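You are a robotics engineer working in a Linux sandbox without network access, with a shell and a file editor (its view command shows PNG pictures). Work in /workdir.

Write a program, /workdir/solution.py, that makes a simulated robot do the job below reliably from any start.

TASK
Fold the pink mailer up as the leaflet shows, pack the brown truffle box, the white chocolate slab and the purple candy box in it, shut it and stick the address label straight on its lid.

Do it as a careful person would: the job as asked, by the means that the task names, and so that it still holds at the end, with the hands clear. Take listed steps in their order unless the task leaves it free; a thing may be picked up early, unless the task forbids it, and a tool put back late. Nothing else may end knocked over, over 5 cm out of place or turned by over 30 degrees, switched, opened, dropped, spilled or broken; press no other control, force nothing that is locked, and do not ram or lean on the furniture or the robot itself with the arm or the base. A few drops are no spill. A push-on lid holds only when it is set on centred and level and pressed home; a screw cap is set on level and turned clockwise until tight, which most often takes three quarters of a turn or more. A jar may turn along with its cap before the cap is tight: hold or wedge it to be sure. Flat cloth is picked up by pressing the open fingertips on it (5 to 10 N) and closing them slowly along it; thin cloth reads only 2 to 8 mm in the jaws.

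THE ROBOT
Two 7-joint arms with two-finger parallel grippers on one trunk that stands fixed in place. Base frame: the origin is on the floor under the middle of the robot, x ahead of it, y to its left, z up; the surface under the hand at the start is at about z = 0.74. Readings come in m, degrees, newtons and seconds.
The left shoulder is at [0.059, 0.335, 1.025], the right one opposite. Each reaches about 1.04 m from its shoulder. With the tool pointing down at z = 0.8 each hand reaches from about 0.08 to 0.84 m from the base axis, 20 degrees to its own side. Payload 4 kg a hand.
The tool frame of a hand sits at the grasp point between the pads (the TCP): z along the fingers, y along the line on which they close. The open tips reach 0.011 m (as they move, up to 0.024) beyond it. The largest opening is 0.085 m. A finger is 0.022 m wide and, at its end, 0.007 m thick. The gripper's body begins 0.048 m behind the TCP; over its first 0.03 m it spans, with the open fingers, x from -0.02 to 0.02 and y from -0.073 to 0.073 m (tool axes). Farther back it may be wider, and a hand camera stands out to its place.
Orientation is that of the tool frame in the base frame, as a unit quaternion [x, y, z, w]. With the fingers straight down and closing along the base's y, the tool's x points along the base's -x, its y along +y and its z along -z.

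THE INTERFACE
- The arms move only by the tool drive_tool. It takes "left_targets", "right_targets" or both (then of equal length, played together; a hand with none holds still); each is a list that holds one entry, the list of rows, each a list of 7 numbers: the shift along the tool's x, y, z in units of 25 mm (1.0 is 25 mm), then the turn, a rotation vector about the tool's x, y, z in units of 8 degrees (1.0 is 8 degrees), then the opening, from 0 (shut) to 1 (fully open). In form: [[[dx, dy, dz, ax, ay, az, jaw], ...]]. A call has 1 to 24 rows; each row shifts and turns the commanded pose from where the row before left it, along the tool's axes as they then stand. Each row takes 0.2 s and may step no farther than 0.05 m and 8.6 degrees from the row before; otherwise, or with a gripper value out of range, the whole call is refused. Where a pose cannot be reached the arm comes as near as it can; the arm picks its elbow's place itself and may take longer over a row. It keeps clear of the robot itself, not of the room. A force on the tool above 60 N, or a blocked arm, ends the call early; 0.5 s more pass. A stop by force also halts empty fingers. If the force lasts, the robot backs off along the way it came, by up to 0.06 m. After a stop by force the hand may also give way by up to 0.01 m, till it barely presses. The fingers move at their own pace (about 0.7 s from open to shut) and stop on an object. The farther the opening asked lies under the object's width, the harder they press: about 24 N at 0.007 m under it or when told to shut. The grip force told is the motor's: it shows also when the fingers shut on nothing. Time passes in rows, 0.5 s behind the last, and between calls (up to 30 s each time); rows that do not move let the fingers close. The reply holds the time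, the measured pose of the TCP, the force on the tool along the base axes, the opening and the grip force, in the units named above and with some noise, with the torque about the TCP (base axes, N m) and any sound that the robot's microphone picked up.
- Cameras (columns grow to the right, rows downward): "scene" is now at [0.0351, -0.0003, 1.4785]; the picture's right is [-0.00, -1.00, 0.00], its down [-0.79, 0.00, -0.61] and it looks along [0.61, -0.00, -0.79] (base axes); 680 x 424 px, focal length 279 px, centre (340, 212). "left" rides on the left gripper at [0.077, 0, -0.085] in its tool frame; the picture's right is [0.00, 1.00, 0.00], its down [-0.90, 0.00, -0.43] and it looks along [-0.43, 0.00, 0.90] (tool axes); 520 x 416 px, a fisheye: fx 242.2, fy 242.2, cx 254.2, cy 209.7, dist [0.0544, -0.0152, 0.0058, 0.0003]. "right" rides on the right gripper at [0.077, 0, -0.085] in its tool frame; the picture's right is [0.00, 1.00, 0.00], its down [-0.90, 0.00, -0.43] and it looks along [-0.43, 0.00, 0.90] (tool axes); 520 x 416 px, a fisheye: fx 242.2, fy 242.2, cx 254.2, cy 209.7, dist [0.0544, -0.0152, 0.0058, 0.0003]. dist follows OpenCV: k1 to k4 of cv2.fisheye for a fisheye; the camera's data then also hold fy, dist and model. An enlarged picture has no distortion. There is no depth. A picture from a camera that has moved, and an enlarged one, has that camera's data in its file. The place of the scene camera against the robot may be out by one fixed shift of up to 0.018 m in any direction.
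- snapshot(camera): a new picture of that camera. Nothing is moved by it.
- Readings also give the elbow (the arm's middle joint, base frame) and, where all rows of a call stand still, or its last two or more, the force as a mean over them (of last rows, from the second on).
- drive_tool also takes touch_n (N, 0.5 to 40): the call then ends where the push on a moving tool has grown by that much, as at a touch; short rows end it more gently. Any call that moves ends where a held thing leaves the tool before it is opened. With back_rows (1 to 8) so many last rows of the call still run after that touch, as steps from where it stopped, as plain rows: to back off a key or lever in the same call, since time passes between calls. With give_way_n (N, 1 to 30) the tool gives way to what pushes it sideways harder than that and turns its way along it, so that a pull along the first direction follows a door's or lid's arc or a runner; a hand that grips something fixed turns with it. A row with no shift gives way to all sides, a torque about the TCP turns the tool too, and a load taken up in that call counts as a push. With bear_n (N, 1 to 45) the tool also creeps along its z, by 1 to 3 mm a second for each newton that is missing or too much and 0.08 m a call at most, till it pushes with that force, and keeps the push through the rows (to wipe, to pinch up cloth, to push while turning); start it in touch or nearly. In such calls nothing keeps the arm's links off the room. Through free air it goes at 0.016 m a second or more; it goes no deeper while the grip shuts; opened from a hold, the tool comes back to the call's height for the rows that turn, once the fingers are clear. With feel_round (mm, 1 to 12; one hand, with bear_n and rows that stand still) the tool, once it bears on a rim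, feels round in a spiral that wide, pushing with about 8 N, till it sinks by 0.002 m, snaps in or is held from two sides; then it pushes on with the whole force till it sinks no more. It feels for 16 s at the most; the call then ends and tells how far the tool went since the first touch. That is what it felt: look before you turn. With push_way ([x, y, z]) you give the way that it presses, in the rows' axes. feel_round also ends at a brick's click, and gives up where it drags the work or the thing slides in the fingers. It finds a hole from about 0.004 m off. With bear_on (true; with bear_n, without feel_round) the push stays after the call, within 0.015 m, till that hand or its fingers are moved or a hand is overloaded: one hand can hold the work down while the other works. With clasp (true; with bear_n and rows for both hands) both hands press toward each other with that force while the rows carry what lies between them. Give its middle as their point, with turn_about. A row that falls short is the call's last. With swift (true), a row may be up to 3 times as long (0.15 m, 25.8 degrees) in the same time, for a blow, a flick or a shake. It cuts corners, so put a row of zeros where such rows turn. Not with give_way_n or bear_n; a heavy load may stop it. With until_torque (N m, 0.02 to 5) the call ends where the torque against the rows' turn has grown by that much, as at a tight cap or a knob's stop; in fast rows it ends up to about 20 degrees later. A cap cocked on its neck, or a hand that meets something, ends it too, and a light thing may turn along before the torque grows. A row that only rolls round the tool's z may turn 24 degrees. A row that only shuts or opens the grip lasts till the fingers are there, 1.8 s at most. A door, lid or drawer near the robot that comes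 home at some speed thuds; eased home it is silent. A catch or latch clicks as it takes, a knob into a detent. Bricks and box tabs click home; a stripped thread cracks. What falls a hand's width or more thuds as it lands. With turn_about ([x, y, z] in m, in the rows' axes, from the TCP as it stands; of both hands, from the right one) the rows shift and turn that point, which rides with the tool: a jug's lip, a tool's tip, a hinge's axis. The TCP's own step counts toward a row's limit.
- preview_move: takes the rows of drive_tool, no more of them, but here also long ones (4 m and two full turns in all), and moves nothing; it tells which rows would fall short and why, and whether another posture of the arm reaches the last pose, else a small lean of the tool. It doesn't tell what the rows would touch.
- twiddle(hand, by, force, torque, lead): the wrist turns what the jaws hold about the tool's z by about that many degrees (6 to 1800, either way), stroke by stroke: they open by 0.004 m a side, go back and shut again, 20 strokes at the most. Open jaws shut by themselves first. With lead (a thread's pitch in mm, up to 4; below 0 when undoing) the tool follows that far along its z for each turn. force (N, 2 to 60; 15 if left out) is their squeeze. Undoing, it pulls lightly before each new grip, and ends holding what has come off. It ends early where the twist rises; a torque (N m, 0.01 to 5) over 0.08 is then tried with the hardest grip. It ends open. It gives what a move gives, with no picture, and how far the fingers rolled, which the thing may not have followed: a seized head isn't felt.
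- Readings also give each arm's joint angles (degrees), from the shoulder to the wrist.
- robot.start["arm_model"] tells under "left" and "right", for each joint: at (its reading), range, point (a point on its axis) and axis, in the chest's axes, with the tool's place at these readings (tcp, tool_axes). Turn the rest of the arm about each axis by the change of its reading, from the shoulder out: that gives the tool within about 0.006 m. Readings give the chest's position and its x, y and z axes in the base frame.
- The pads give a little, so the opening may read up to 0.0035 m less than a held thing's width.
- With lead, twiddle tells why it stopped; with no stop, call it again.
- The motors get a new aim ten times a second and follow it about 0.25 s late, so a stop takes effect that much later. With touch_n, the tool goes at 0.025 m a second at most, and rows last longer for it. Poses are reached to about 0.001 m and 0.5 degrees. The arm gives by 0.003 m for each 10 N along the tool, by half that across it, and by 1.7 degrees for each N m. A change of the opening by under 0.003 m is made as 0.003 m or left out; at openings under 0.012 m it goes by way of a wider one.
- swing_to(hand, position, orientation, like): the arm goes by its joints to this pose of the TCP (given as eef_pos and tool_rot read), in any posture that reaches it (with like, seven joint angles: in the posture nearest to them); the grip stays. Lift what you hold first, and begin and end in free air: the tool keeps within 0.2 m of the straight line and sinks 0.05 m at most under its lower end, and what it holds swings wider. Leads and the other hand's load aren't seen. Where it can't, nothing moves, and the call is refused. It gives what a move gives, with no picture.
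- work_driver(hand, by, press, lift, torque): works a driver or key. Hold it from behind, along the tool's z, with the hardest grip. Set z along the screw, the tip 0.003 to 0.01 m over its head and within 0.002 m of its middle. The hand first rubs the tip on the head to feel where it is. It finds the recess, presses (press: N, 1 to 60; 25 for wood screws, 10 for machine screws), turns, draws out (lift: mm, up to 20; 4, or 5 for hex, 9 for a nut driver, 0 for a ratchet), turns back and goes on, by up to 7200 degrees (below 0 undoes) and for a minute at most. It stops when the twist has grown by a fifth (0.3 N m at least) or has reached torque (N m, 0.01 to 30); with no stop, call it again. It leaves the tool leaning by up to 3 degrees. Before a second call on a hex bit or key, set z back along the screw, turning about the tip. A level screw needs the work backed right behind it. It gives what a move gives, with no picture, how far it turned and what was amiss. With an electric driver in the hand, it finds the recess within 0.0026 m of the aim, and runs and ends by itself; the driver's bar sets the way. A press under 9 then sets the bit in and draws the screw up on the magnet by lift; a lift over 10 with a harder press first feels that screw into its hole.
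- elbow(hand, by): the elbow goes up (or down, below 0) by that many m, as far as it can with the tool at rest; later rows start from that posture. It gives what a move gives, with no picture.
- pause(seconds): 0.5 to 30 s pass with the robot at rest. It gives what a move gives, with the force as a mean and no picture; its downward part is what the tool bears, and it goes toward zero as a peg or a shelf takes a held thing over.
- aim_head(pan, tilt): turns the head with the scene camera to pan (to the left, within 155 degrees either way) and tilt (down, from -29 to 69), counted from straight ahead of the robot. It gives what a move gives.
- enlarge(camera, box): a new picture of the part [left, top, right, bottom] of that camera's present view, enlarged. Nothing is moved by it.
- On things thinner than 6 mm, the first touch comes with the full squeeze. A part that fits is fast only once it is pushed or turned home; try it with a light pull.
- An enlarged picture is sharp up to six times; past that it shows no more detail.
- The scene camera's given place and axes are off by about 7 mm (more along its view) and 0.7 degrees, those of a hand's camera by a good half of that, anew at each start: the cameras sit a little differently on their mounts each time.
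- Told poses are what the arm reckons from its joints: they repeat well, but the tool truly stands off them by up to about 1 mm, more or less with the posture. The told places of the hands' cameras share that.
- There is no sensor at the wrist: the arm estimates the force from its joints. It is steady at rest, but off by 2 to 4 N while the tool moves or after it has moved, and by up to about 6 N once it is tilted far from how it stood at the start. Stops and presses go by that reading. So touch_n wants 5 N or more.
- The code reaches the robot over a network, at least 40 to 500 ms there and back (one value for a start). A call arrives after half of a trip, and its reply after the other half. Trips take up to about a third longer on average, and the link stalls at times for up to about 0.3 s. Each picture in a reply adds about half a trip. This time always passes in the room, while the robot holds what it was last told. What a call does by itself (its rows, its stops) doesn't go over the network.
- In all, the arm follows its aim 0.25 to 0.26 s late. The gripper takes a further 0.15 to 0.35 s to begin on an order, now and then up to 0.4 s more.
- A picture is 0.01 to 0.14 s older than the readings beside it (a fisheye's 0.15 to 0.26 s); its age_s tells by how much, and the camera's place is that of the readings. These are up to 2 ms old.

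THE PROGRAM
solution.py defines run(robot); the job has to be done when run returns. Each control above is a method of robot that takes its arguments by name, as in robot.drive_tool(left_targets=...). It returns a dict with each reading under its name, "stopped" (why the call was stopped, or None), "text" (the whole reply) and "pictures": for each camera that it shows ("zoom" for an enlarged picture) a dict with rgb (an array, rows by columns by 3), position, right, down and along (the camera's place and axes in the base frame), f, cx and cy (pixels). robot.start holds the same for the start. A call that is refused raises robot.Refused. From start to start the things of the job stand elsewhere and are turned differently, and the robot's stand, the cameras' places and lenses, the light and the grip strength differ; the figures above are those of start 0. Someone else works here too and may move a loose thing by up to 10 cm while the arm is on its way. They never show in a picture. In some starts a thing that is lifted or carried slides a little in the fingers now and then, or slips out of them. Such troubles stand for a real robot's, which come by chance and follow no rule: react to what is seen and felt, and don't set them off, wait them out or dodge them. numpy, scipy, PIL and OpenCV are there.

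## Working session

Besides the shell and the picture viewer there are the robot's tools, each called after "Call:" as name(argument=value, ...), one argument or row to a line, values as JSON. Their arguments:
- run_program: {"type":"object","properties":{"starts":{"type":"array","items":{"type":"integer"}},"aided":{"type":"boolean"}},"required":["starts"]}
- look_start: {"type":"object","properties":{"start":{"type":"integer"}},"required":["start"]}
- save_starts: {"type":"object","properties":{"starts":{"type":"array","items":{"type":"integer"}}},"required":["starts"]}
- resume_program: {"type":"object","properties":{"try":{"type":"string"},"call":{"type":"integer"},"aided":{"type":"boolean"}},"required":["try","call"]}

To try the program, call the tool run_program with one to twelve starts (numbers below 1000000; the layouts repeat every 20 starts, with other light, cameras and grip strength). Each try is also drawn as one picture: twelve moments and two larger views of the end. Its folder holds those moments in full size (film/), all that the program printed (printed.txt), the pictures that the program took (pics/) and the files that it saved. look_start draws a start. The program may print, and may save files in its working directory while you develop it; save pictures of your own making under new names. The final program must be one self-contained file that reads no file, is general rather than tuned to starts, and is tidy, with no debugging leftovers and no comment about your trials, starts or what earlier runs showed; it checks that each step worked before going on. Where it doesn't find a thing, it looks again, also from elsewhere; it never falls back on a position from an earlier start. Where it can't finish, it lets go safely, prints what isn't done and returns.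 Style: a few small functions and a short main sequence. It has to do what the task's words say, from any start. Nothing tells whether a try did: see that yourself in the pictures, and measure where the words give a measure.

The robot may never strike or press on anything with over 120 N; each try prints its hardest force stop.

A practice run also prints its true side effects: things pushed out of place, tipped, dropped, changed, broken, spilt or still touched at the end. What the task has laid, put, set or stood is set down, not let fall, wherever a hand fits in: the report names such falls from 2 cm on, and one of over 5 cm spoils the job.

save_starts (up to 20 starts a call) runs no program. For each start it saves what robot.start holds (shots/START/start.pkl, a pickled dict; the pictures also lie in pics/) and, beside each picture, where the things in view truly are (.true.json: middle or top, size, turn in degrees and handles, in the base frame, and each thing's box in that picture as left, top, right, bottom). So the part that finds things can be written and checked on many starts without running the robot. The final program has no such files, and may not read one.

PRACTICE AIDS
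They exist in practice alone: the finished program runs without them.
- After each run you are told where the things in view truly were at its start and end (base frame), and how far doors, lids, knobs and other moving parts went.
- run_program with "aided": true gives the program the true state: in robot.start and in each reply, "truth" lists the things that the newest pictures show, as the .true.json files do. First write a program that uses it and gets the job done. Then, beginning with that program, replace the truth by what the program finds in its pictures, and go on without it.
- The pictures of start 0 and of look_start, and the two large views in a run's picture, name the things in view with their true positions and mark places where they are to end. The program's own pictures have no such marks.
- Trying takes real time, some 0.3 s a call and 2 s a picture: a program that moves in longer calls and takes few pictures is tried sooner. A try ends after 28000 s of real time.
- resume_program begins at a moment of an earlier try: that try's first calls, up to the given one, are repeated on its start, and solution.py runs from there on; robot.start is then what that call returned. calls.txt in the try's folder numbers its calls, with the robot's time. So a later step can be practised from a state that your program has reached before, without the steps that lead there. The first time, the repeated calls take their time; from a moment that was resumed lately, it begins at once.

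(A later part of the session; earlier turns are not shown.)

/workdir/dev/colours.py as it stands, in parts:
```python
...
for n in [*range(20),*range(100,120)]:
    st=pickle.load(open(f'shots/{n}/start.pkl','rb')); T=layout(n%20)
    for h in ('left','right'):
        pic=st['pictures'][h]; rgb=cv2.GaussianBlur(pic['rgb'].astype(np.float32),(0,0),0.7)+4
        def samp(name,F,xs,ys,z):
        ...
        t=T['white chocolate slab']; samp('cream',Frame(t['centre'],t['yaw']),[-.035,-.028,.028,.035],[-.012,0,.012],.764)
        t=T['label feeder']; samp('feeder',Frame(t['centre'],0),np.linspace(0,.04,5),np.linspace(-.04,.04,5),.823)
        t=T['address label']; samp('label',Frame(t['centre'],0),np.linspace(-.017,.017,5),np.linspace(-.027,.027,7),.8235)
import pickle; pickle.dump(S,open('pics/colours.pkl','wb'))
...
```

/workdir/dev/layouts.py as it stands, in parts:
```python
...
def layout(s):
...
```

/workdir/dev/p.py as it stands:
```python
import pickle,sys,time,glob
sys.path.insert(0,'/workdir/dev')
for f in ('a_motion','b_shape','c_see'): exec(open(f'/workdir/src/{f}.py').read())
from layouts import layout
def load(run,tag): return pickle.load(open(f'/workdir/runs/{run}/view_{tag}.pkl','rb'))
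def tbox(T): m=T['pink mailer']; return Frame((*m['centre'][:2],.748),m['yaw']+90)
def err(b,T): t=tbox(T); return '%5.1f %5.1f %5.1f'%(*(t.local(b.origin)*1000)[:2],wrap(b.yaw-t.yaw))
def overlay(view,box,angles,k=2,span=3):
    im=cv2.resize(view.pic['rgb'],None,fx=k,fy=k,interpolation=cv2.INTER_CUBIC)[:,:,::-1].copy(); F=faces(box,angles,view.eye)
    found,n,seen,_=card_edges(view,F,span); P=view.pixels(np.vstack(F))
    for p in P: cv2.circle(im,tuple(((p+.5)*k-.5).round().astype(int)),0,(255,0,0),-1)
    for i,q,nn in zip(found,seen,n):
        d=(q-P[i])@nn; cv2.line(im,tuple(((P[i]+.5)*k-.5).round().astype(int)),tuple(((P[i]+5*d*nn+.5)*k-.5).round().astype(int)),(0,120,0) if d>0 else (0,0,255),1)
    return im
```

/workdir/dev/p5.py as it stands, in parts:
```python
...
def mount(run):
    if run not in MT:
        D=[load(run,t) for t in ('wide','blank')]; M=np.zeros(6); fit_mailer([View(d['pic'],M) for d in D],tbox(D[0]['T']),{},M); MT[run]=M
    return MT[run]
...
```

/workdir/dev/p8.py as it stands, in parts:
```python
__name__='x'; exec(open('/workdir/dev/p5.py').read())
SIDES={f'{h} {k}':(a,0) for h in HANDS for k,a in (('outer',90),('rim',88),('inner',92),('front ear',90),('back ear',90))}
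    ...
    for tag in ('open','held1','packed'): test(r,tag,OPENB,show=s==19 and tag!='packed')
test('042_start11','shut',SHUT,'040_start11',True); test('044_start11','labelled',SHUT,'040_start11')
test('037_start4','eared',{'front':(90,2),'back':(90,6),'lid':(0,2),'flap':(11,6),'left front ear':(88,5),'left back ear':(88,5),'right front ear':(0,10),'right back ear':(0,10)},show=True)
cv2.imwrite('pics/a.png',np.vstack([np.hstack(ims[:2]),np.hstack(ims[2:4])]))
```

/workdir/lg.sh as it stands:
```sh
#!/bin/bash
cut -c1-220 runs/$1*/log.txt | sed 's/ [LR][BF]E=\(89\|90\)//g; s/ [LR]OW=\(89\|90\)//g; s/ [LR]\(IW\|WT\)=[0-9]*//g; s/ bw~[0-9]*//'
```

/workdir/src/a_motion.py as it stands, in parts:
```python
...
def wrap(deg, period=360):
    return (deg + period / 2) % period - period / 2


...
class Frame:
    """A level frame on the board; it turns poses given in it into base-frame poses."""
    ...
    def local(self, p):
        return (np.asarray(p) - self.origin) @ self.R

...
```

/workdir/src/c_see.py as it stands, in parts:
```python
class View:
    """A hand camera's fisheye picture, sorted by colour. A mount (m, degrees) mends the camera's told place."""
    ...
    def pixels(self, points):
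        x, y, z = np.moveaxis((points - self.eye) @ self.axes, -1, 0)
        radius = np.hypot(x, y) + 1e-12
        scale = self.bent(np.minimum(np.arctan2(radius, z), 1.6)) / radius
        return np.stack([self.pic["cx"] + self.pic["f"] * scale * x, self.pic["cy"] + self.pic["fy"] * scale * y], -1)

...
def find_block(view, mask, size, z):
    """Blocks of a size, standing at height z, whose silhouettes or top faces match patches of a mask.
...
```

View /workdir/pics/a.png

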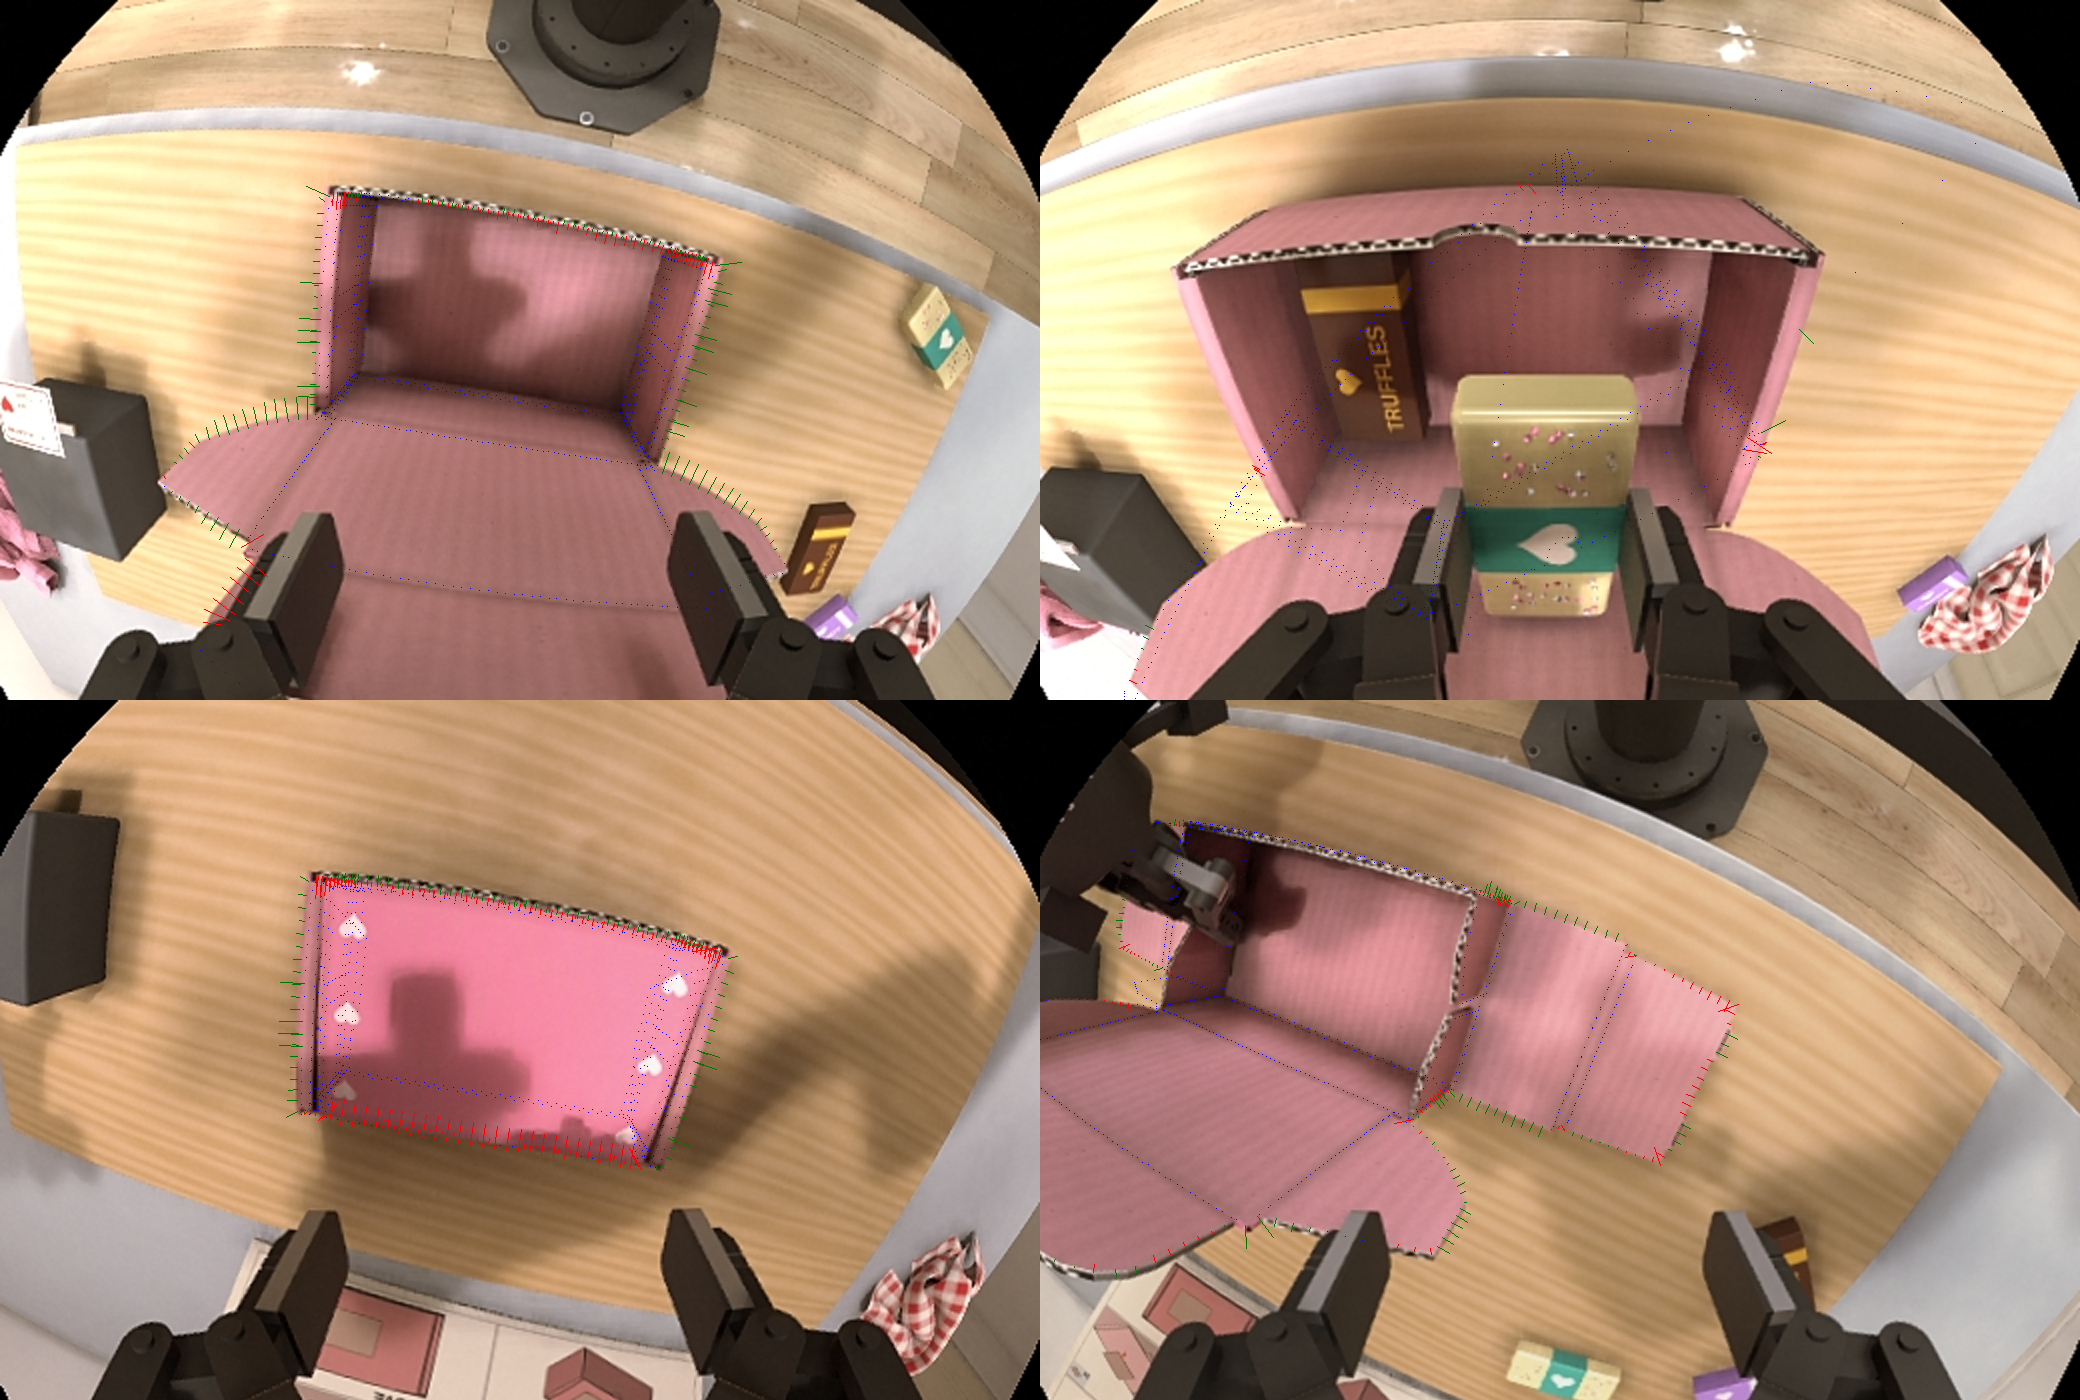

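```bash
cd /workdir && cat > dev/p9.py <<'E'
__name__='x'; exec(open('/workdir/dev/p5.py').read())
def rep(r,F,per): return ' '.join('[%.3f %.0f,%.0f,%.1f]'%(m,*(F.local(f.origin)*1000)[:2],wrap(f.yaw-F.yaw,per)) for m,f in r[:2])
ims=[]
for run in ('037_start11','037_start19','037_start4','037_start3','040_start18'):
    for tag in ('feeder','wide','blank'):
        if tag=='feeder' and run[:3]=='040': continue
        d=load(run,tag); v=View(d['pic'],mount(run) if tag!='feeder' else np.zeros(6)); T=layout(int(run.split('start')[1]))
        print(run,'%-6s'%tag,'%-50s'%rep(find_block(v,v.dark,FEEDER,.748),Frame(T['label feeder']['centre'],0),90),rep(find_block(v,v.pink,(.046,.066,0),.8235),Frame(T['address label']['centre'],0),180))
for n in [*range(20),*range(100,120)]:
    st=pickle.load(open(f'shots/{n}/start.pkl','rb')); T=layout(n%20); v=View(st['pictures']['right'],np.zeros(6)); F=Frame(T['label feeder']['centre'],0)
    u=v.pixels(F.origin)
    if 40<u[0]<480 and u[1]<225:
        print(n,u.round(),rep(find_block(v,v.dark,FEEDER,.748),F,90)); im=v.pic['rgb'][:,:,::-1].copy(); im[v.dark]=(0,0,255); ims.append(im[:300])
d=load('042_start11','label'); v=View(d['pic'],np.zeros(6)); F=Frame(d['T']['address label']['centre'],d['T']['address label']['yaw']+90)
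for s in ((.046,.066,0),(.045,.065,0),(.047,.067,0)): print(s,rep(find_block(v,v.pink,s,.8235),F,180))
im=v.pic['rgb'][:,:,::-1].copy(); im[v.pink]=(0,0,255); ims.insert(0,im[:300])
d=load('044_start11','labelled'); v=View(d['pic'],mount('040_start11')); F=Frame(d['T']['address label']['centre'],d['T']['address label']['yaw']+90)
print(rep(find_block(v,v.white,(.05,.07,0),.748+HEIGHT),F,180))
im=v.pic['rgb'][:,:,::-1].copy(); im[v.white]=(0,0,255); ims.insert(0,im[:300])
ims=ims[:12]; cv2.imwrite('pics/a.png',np.vstack([np.hstack(ims[i:i+3]) for i in range(0,len(ims)-2,3)]))
E
python3 dev/p9.py
```

```text
037_start11 feeder [0.025 6,3,-0.8] [0.103 348,577,6.8]               [0.016 2,3,-1.3] [0.130 321,452,-27.1]
037_start11 wide   [0.075 30,-9,36.4] [0.115 387,984,3.4]             [0.172 300,333,-2.0] [0.318 188,767,63.6]
037_start11 blank  [0.051 15,4,-5.4] [0.114 -113,-303,31.7]           [0.121 292,484,-24.2] [0.161 265,323,-6.3]
037_start19 feeder [0.030 -9,2,-1.7] [0.101 186,563,14.3]             [0.087 115,577,-39.3] [0.314 120,-154,-49.4]
037_start19 wide   [0.045 18,-5,29.9] [0.114 229,974,2.5]             [0.050 119,675,57.9] [0.138 278,273,17.3]
037_start19 blank  [0.037 8,-0,2.0] [0.116 -116,-296,30.3]            [0.107 279,432,-2.7] [0.191 267,272,2.5]
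037_start4 feeder [0.034 3,-4,-2.1] [0.101 248,474,5.9]              [0.109 -2,-4,2.4] [0.110 274,355,-26.5]
037_start4 wide   [0.061 19,-15,31.6] [0.114 293,888,3.2]            [0.088 288,437,-6.8] [0.183 276,269,-0.6]
037_start4 blank  [0.033 5,-2,3.8] [0.107 -324,534,26.0]             [0.084 259,283,-88.3] [0.118 264,429,-24.1]
037_start3 feeder [0.027 5,1,0.6] [0.105 301,580,6.4]                [0.014 3,1,-1.2] [0.101 304,353,-24.1]
037_start3 wide   [0.018 1,8,1.1] [0.114 341,1000,4.3]               [0.074 305,400,-18.3] [0.163 291,224,-12.4]
037_start3 blank  [0.025 4,5,15.0] [0.124 -155,-356,42.4]            [0.057 -45,633,0.4] [0.108 276,384,-23.5]
040_start18 wide   [0.019 4,0,-0.6] [0.081 243,672,-18.0]             [0.069 177,526,7.7] [0.203 199,700,77.5]
040_start18 blank  [0.045 11,0,1.1] [0.143 -325,539,10.9]             [0.075 282,436,-29.3] [0.096 181,-56,55.9]
1 [122. 200.] [0.027 -3,-2,0.6] [0.161 -257,254,-32.4]
3 [111. 172.] [0.028 1,15,7.6] [0.090 -258,-138,-9.2]
4 [129. 193.] [0.067 -272,-150,-19.0] [0.114 -278,582,-6.7]
5 [139. 197.] [0.026 2,-3,1.0] [0.116 -349,-232,6.4]
6 [108. 167.] [0.036 1,17,8.1] [0.104 -194,525,-4.6]
7 [115. 162.] [0.038 -1,16,8.3] [0.091 -216,586,-21.7]
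9 [112. 193.] [0.104 -260,-115,-19.1] [0.114 -267,595,-8.0]
11 [ 98. 141.] [0.025 0,5,-0.1] [0.098 -201,-120,-9.4]
12 [130. 189.] [0.023 -1,6,2.0] [0.136 -33,-285,-32.0]
13 [147. 218.] [0.091 -402,-250,7.1] [0.136 -42,-377,-33.3]
14 [136. 185.] [0.028 -2,-3,-1.2] [0.067 -312,-223,3.8]
17 [154. 169.] [0.026 2,-7,-0.8] [0.092 -244,-210,-19.5]
18 [103. 205.] [0.052 5,-14,11.7] [0.132 -304,-90,-3.5]
101 [100. 204.] [0.045 9,-17,6.9] [0.120 -305,-86,-3.8]
103 [110. 170.] [0.022 3,7,-1.1] [0.099 -258,-138,-2.8]
104 [164. 196.] [0.024 1,-9,1.0] [0.092 -305,-233,-17.6]
106 [ 89. 156.] [0.017 1,-5,-0.9] [0.100 -213,-90,-9.6]
107 [ 94. 163.] [0.025 2,2,-0.4] [0.069 124,711,-30.0]
108 [137. 223.] [0.111 -76,-259,-34.5] [0.155 -341,-126,10.2]
109 [109. 198.] [0.052 8,-2,25.2] [0.100 -244,537,-4.1]
110 [144. 200.] [0.081 -277,-170,-19.5] [0.112 -36,-257,43.4]
111 [143. 165.] [0.028 -3,-1,-0.5] [0.099 -232,-185,-18.0]
112 [125. 197.] [0.013 7,-7,0.8] [0.171 -316,-140,-6.3]
113 [142. 223.] [0.094 -316,230,3.8] [0.142 -38,-355,-36.2]
114 [114. 134.] [0.041 -3,12,-0.1] [0.095 -197,-158,-18.5]
117 [114. 198.] [0.027 -2,10,3.7] [0.168 -261,275,-37.3]
118 [127. 160.] [0.031 -0,0,0.3] [0.099 -232,-164,-10.1]
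119 [123. 225.] [0.097 -355,-140,-2.2] [0.107 127,751,-35.2]
(0.046, 0.066, 0) [0.011 -2,0,-0.5] [0.273 145,-120,-65.5]
(0.045, 0.065, 0) [0.010 -2,0,-0.5] [0.282 141,-122,-59.0]
(0.047, 0.067, 0) [0.014 -2,-0,-0.6] [0.266 147,-120,-66.6]
[0.055 1,0,0.7] [0.326 -76,9,0.9]
```

View /workdir/pics/a.png

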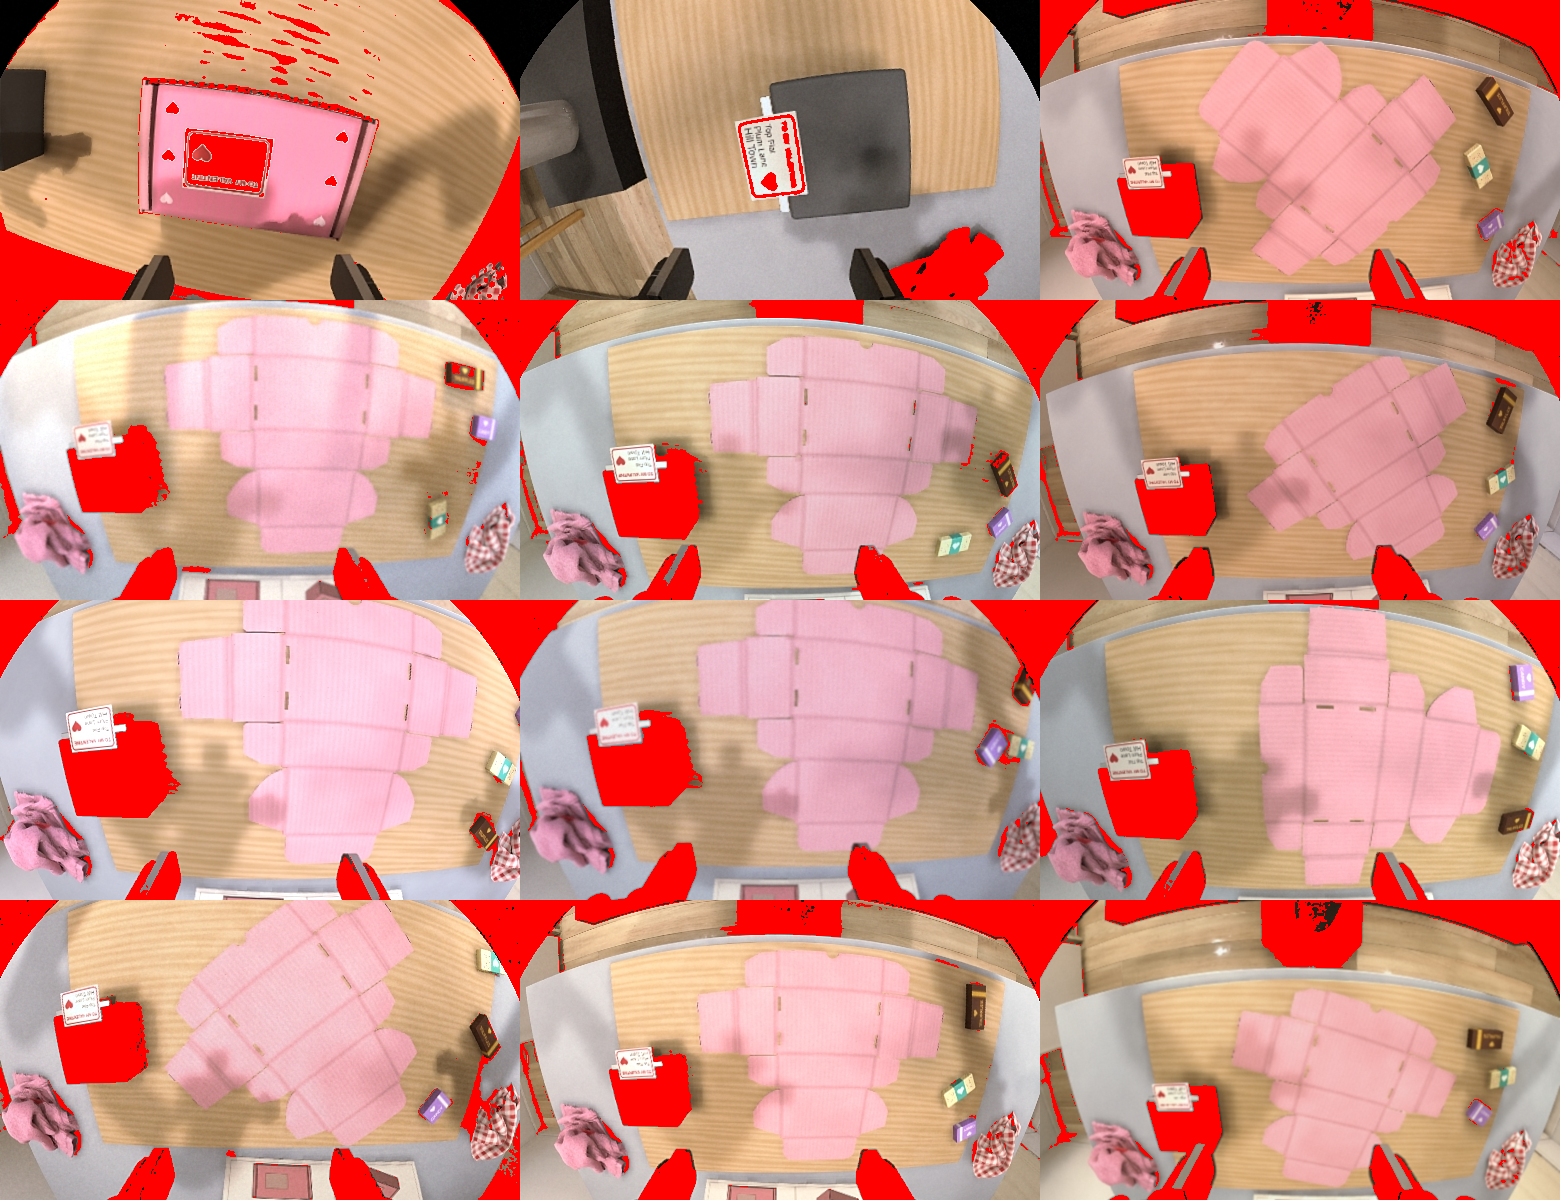

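```bash
cd /workdir && ./lg.sh 044 | tail -42 | cut -c1-210
```

```text
on slab  t325 l -1,58,22 F-3,2,15 w0.0 r 47,-282,221 F0,0,0 w0.0 | d0,0,1 y0 BW=89 FW=90
items [('truffle', 2, -57, 11, -1, 0), ('chocolate', 8, 38, 10, -4, 0), ('candy', 4, -3, 11, -4, 0)] box [0. 0. 1.] 0.0
dragged  t329 l -2,31,149 F0,0,-1 w0.0 r 47,-282,221 F2,-1,0 w0.0 | d0,0,1 y0 BW=89 FW=90 TF=12
flap     t335 l 101,126,129 F1,0,-1 w49.9 r 55,0,193 F-0,-2,15 w2.9 | d0,0,1 y0 BW=90 TF=11
w45      t337 l 61,116,129 F4,2,-2 w49.6 r 55,1,193 F-1,-2,14 w2.9 | d0,0,1 y0 BW=90 LLW=41 TF=11
w105     t338 l 42,78,129 F3,2,-2 w49.9 r 55,1,193 F-0,-3,15 w2.9 | d0,0,1 y0 BW=90 FW=90 LLW=102 TF=11
clamped  t341 l 55,63,131 F2,-1,7 w6.1 r 54,1,193 F2,-1,14 w3.2 | d0,0,2 y0 BW=90 FW=90 LLW=172 TF=11
let go   t343 l 55,63,131 F2,-1,8 w6.1 r 44,-21,244 F1,-0,1 w30.1 | d1,0,2 y0 BW=90 FW=90 LLW=172 TF=11
frest    t350 l 55,63,131 F2,-1,7 w6.1 r 43,43,211 F0,-2,-0 w0.0 | d1,0,1 y1 BW=90 FW=90 LLW=172 TF=55
r45      t354 l 54,63,131 F-0,-0,8 w6.1 r 37,-117,131 F5,-2,0 w0.0 | d-1,1,1 y0 LLW=172 RLW=40 TF=55
r112     t356 l 55,63,131 F0,0,8 w6.1 r 21,-75,132 F3,-3,0 w0.0 | d0,0,2 y0 LLW=172 RLW=113 TF=55
lowered  t362 l 6,66,110 F4,0,4 w6.1 r -20,-81,80 F3,-2,2 w0.0 | d4,3,2 y2 LLW=172 L=46 RLW=98
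at flap  t366 l 5,65,110 F5,-1,4 w6.1 r -54,43,168 F-1,-4,3 w0.0 | d4,3,1 y2 BW=91 FW=90 LLW=172 L=46 TF=55
f120     t368 l 7,65,109 F4,-2,4 w6.1 r -46,43,101 F-4,-0,4 w0.0 | d5,2,2 y3 BW=91 FW=90 LLW=172 L=46 TF=114
in       t370 l -6,65,89 F6,-3,4 w6.1 r -57,42,77 F0,-1,2 w0.0 | d7,4,2 y4 BW=91 FW=90 LLW=172 L=67 TF=104
on top   t372 l -7,66,87 F2,0,3 w6.1 r -26,-3,103 F3,0,6 w0.0 | d6,4,1 y4 FW=89 LLW=172 L=68 RLW=88 TF=104
out      t374 l -33,109,94 F3,-0,0 w12.0 r -26,-5,102 F2,-2,4 w0.0 | d5,6,1 y4 FW=89 LLW=104 L=69 RLW=89 TF=104
80       t378 l -2,181,158 F0,1,0 w11.5 r -32,-4,83 F4,-1,5 w0.0 | d5,6,1 y4 FW=89 LLW=103 L=79 RLW=89 TF=99
90       t380 l -2,181,158 F0,1,0 w11.5 r -33,-4,68 F2,-1,5 w0.0 | d5,6,1 y4 FW=89 LLW=103 L=88 RLW=89 TF=92
pressed  t382 l -2,181,158 F0,1,0 w11.5 r -32,-4,62 F4,-1,8 w0.0 | d5,6,1 y4 FW=89 LLW=103 L=91 RLW=89 TF=88
shut     t384 l -2,181,158 F0,-0,1 w11.5 r -33,-4,148 F2,-1,1 w0.0 | d5,6,1 y4 FW=89 LLW=103 L=91 RLW=89 TF=88
  label round t389 [ 0.   0.  -0.5] yaw 0.0 tilt 0 [0.823, 0.824] True R [-20. -23.  -1.] [ 2. -0.  2.] w20.0 feeder [0.472, -0.44, 0.785]
  label pinched t392 [0.  1.  1.5] yaw 0.0 tilt 0 [0.823, 0.827] True R [-21. -23.   2.] [ 3. -2.  8.] w0.8 feeder [0.472, -0.44, 0.785]
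  label (-0.003, 0, 0.005) t393 [-4.   0.   2.5] yaw 0.0 tilt 2 [0.823, 0.829] True R [-24. -24.   3.] [ 4. -1.  3.] w0.3 feeder [0.472, -0.44, 0.785]
  label (-0.01, 0, 0.012) t394 [-11.    0.    5.5] yaw 0.0 tilt 10 [0.823, 0.836] True R [-31. -23.  10.] [ 4. -3.  2.] w0.3 feeder [0.472, -0.44, 0.785]
  label (-0.02, 0, 0.025) t395 [-20.   -1.   16.5] yaw 0.0 tilt 15 [0.83, 0.85] True R [-41. -23.  24.] [ 4. -1. -0.] w0.3 feeder [0.472, -0.44, 0.785]
  label (-0.03, 0, 0.05) t396 [-31.   -1.   41.5] yaw 0.0 tilt 14 [0.855, 0.874] True R [-50. -23.  48.] [ 3. -1. -0.] w0.3 feeder [0.472, -0.44, 0.785]
  label over t401 [-1.6 -5.1 44.2] yaw 2.0 tilt 32 [0.838, 0.88] True R [-21. -24.  59.] [ 1. -1.  3.] w0.3 feeder [0.472, -0.44, 0.785]
  label up0.030 t403 [-0.5 -3.2 16.2] yaw 1.0 tilt 29 [0.813, 0.85] True R [-20. -23.  29.] [ 2. -1.  2.] w0.3 feeder [0.472, -0.44, 0.785]
  label up0.018 t404 [-0.3 -1.2 10.2] yaw 1.0 tilt 19 [0.812, 0.838] True R [-20. -23.  18.] [4. 0. 4.] w0.3 feeder [0.472, -0.44, 0.785]
  label up0.009 t405 [-0.3 -0.2  6.2] yaw 1.0 tilt 9 [0.812, 0.829] True R [-20. -23.   9.] [ 0. -2.  4.] w0.3 feeder [0.472, -0.44, 0.785]
  label pressed t409 [-0.3 -0.2  5.2] yaw 1.0 tilt 13 [0.811, 0.829] True R [-20. -23.   9.] [ 1. -1.  3.] w0.3 feeder [0.472, -0.44, 0.785]
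pressed  t409 l 0,7,65 F0,2,8 w0.0 r -18,-41,76 F1,-1,3 w0.3 | d0,1,1 y0 BW=91 LLW=103 L=92 RLW=89 TF=88
  label opened t410 [-0.3 -0.2  4.2] yaw 1.0 tilt 15 [0.811, 0.828] True R [-20. -23.  12.] [2. 0. 0.] w8.0 feeder [0.472, -0.44, 0.785]
  label back0.008 t412 [-0.3 -1.2  3.2] yaw 1.0 tilt 11 [0.811, 0.825] True R [-20. -31.  11.] [-0.  1.  1.] w8.0 feeder [0.472, -0.44, 0.785]
  label back0.018 t413 [-0.4 -2.2 -1.8] yaw 1.0 tilt 4 [0.811, 0.815] True R [-21. -41.  12.] [3. 2. 2.] w8.0 feeder [0.472, -0.44, 0.785]
  label back0.040 t414 [-0.4 -2.2 -1.8] yaw 1.0 tilt 4 [0.811, 0.815] True R [-20. -63.  12.] [2. 1. 1.] w8.0 feeder [0.472, -0.44, 0.785]
  label wiped t419 [-0.4 -2.2 -2.8] yaw 1.0 tilt 2 [0.811, 0.814] True R [ -20. -150.   80.] [2. 0. 2.] w8.0 feeder [0.472, -0.44, 0.785]
  label end t421 [-0.4 -2.2 -2.8] yaw 1.0 tilt 2 [0.811, 0.814] True R [ -20. -150.   80.] [ 1. -1.  2.] w8.0 feeder [0.472, -0.44, 0.785]
end      t421 l 29,7,143 F-1,-1,0 w85.1 r -18,-168,147 F1,-1,2 w8.0 | d0,0,1 y0 BW=91 FW=89 LLW=103 L=92 RLW=89 TF=88
```

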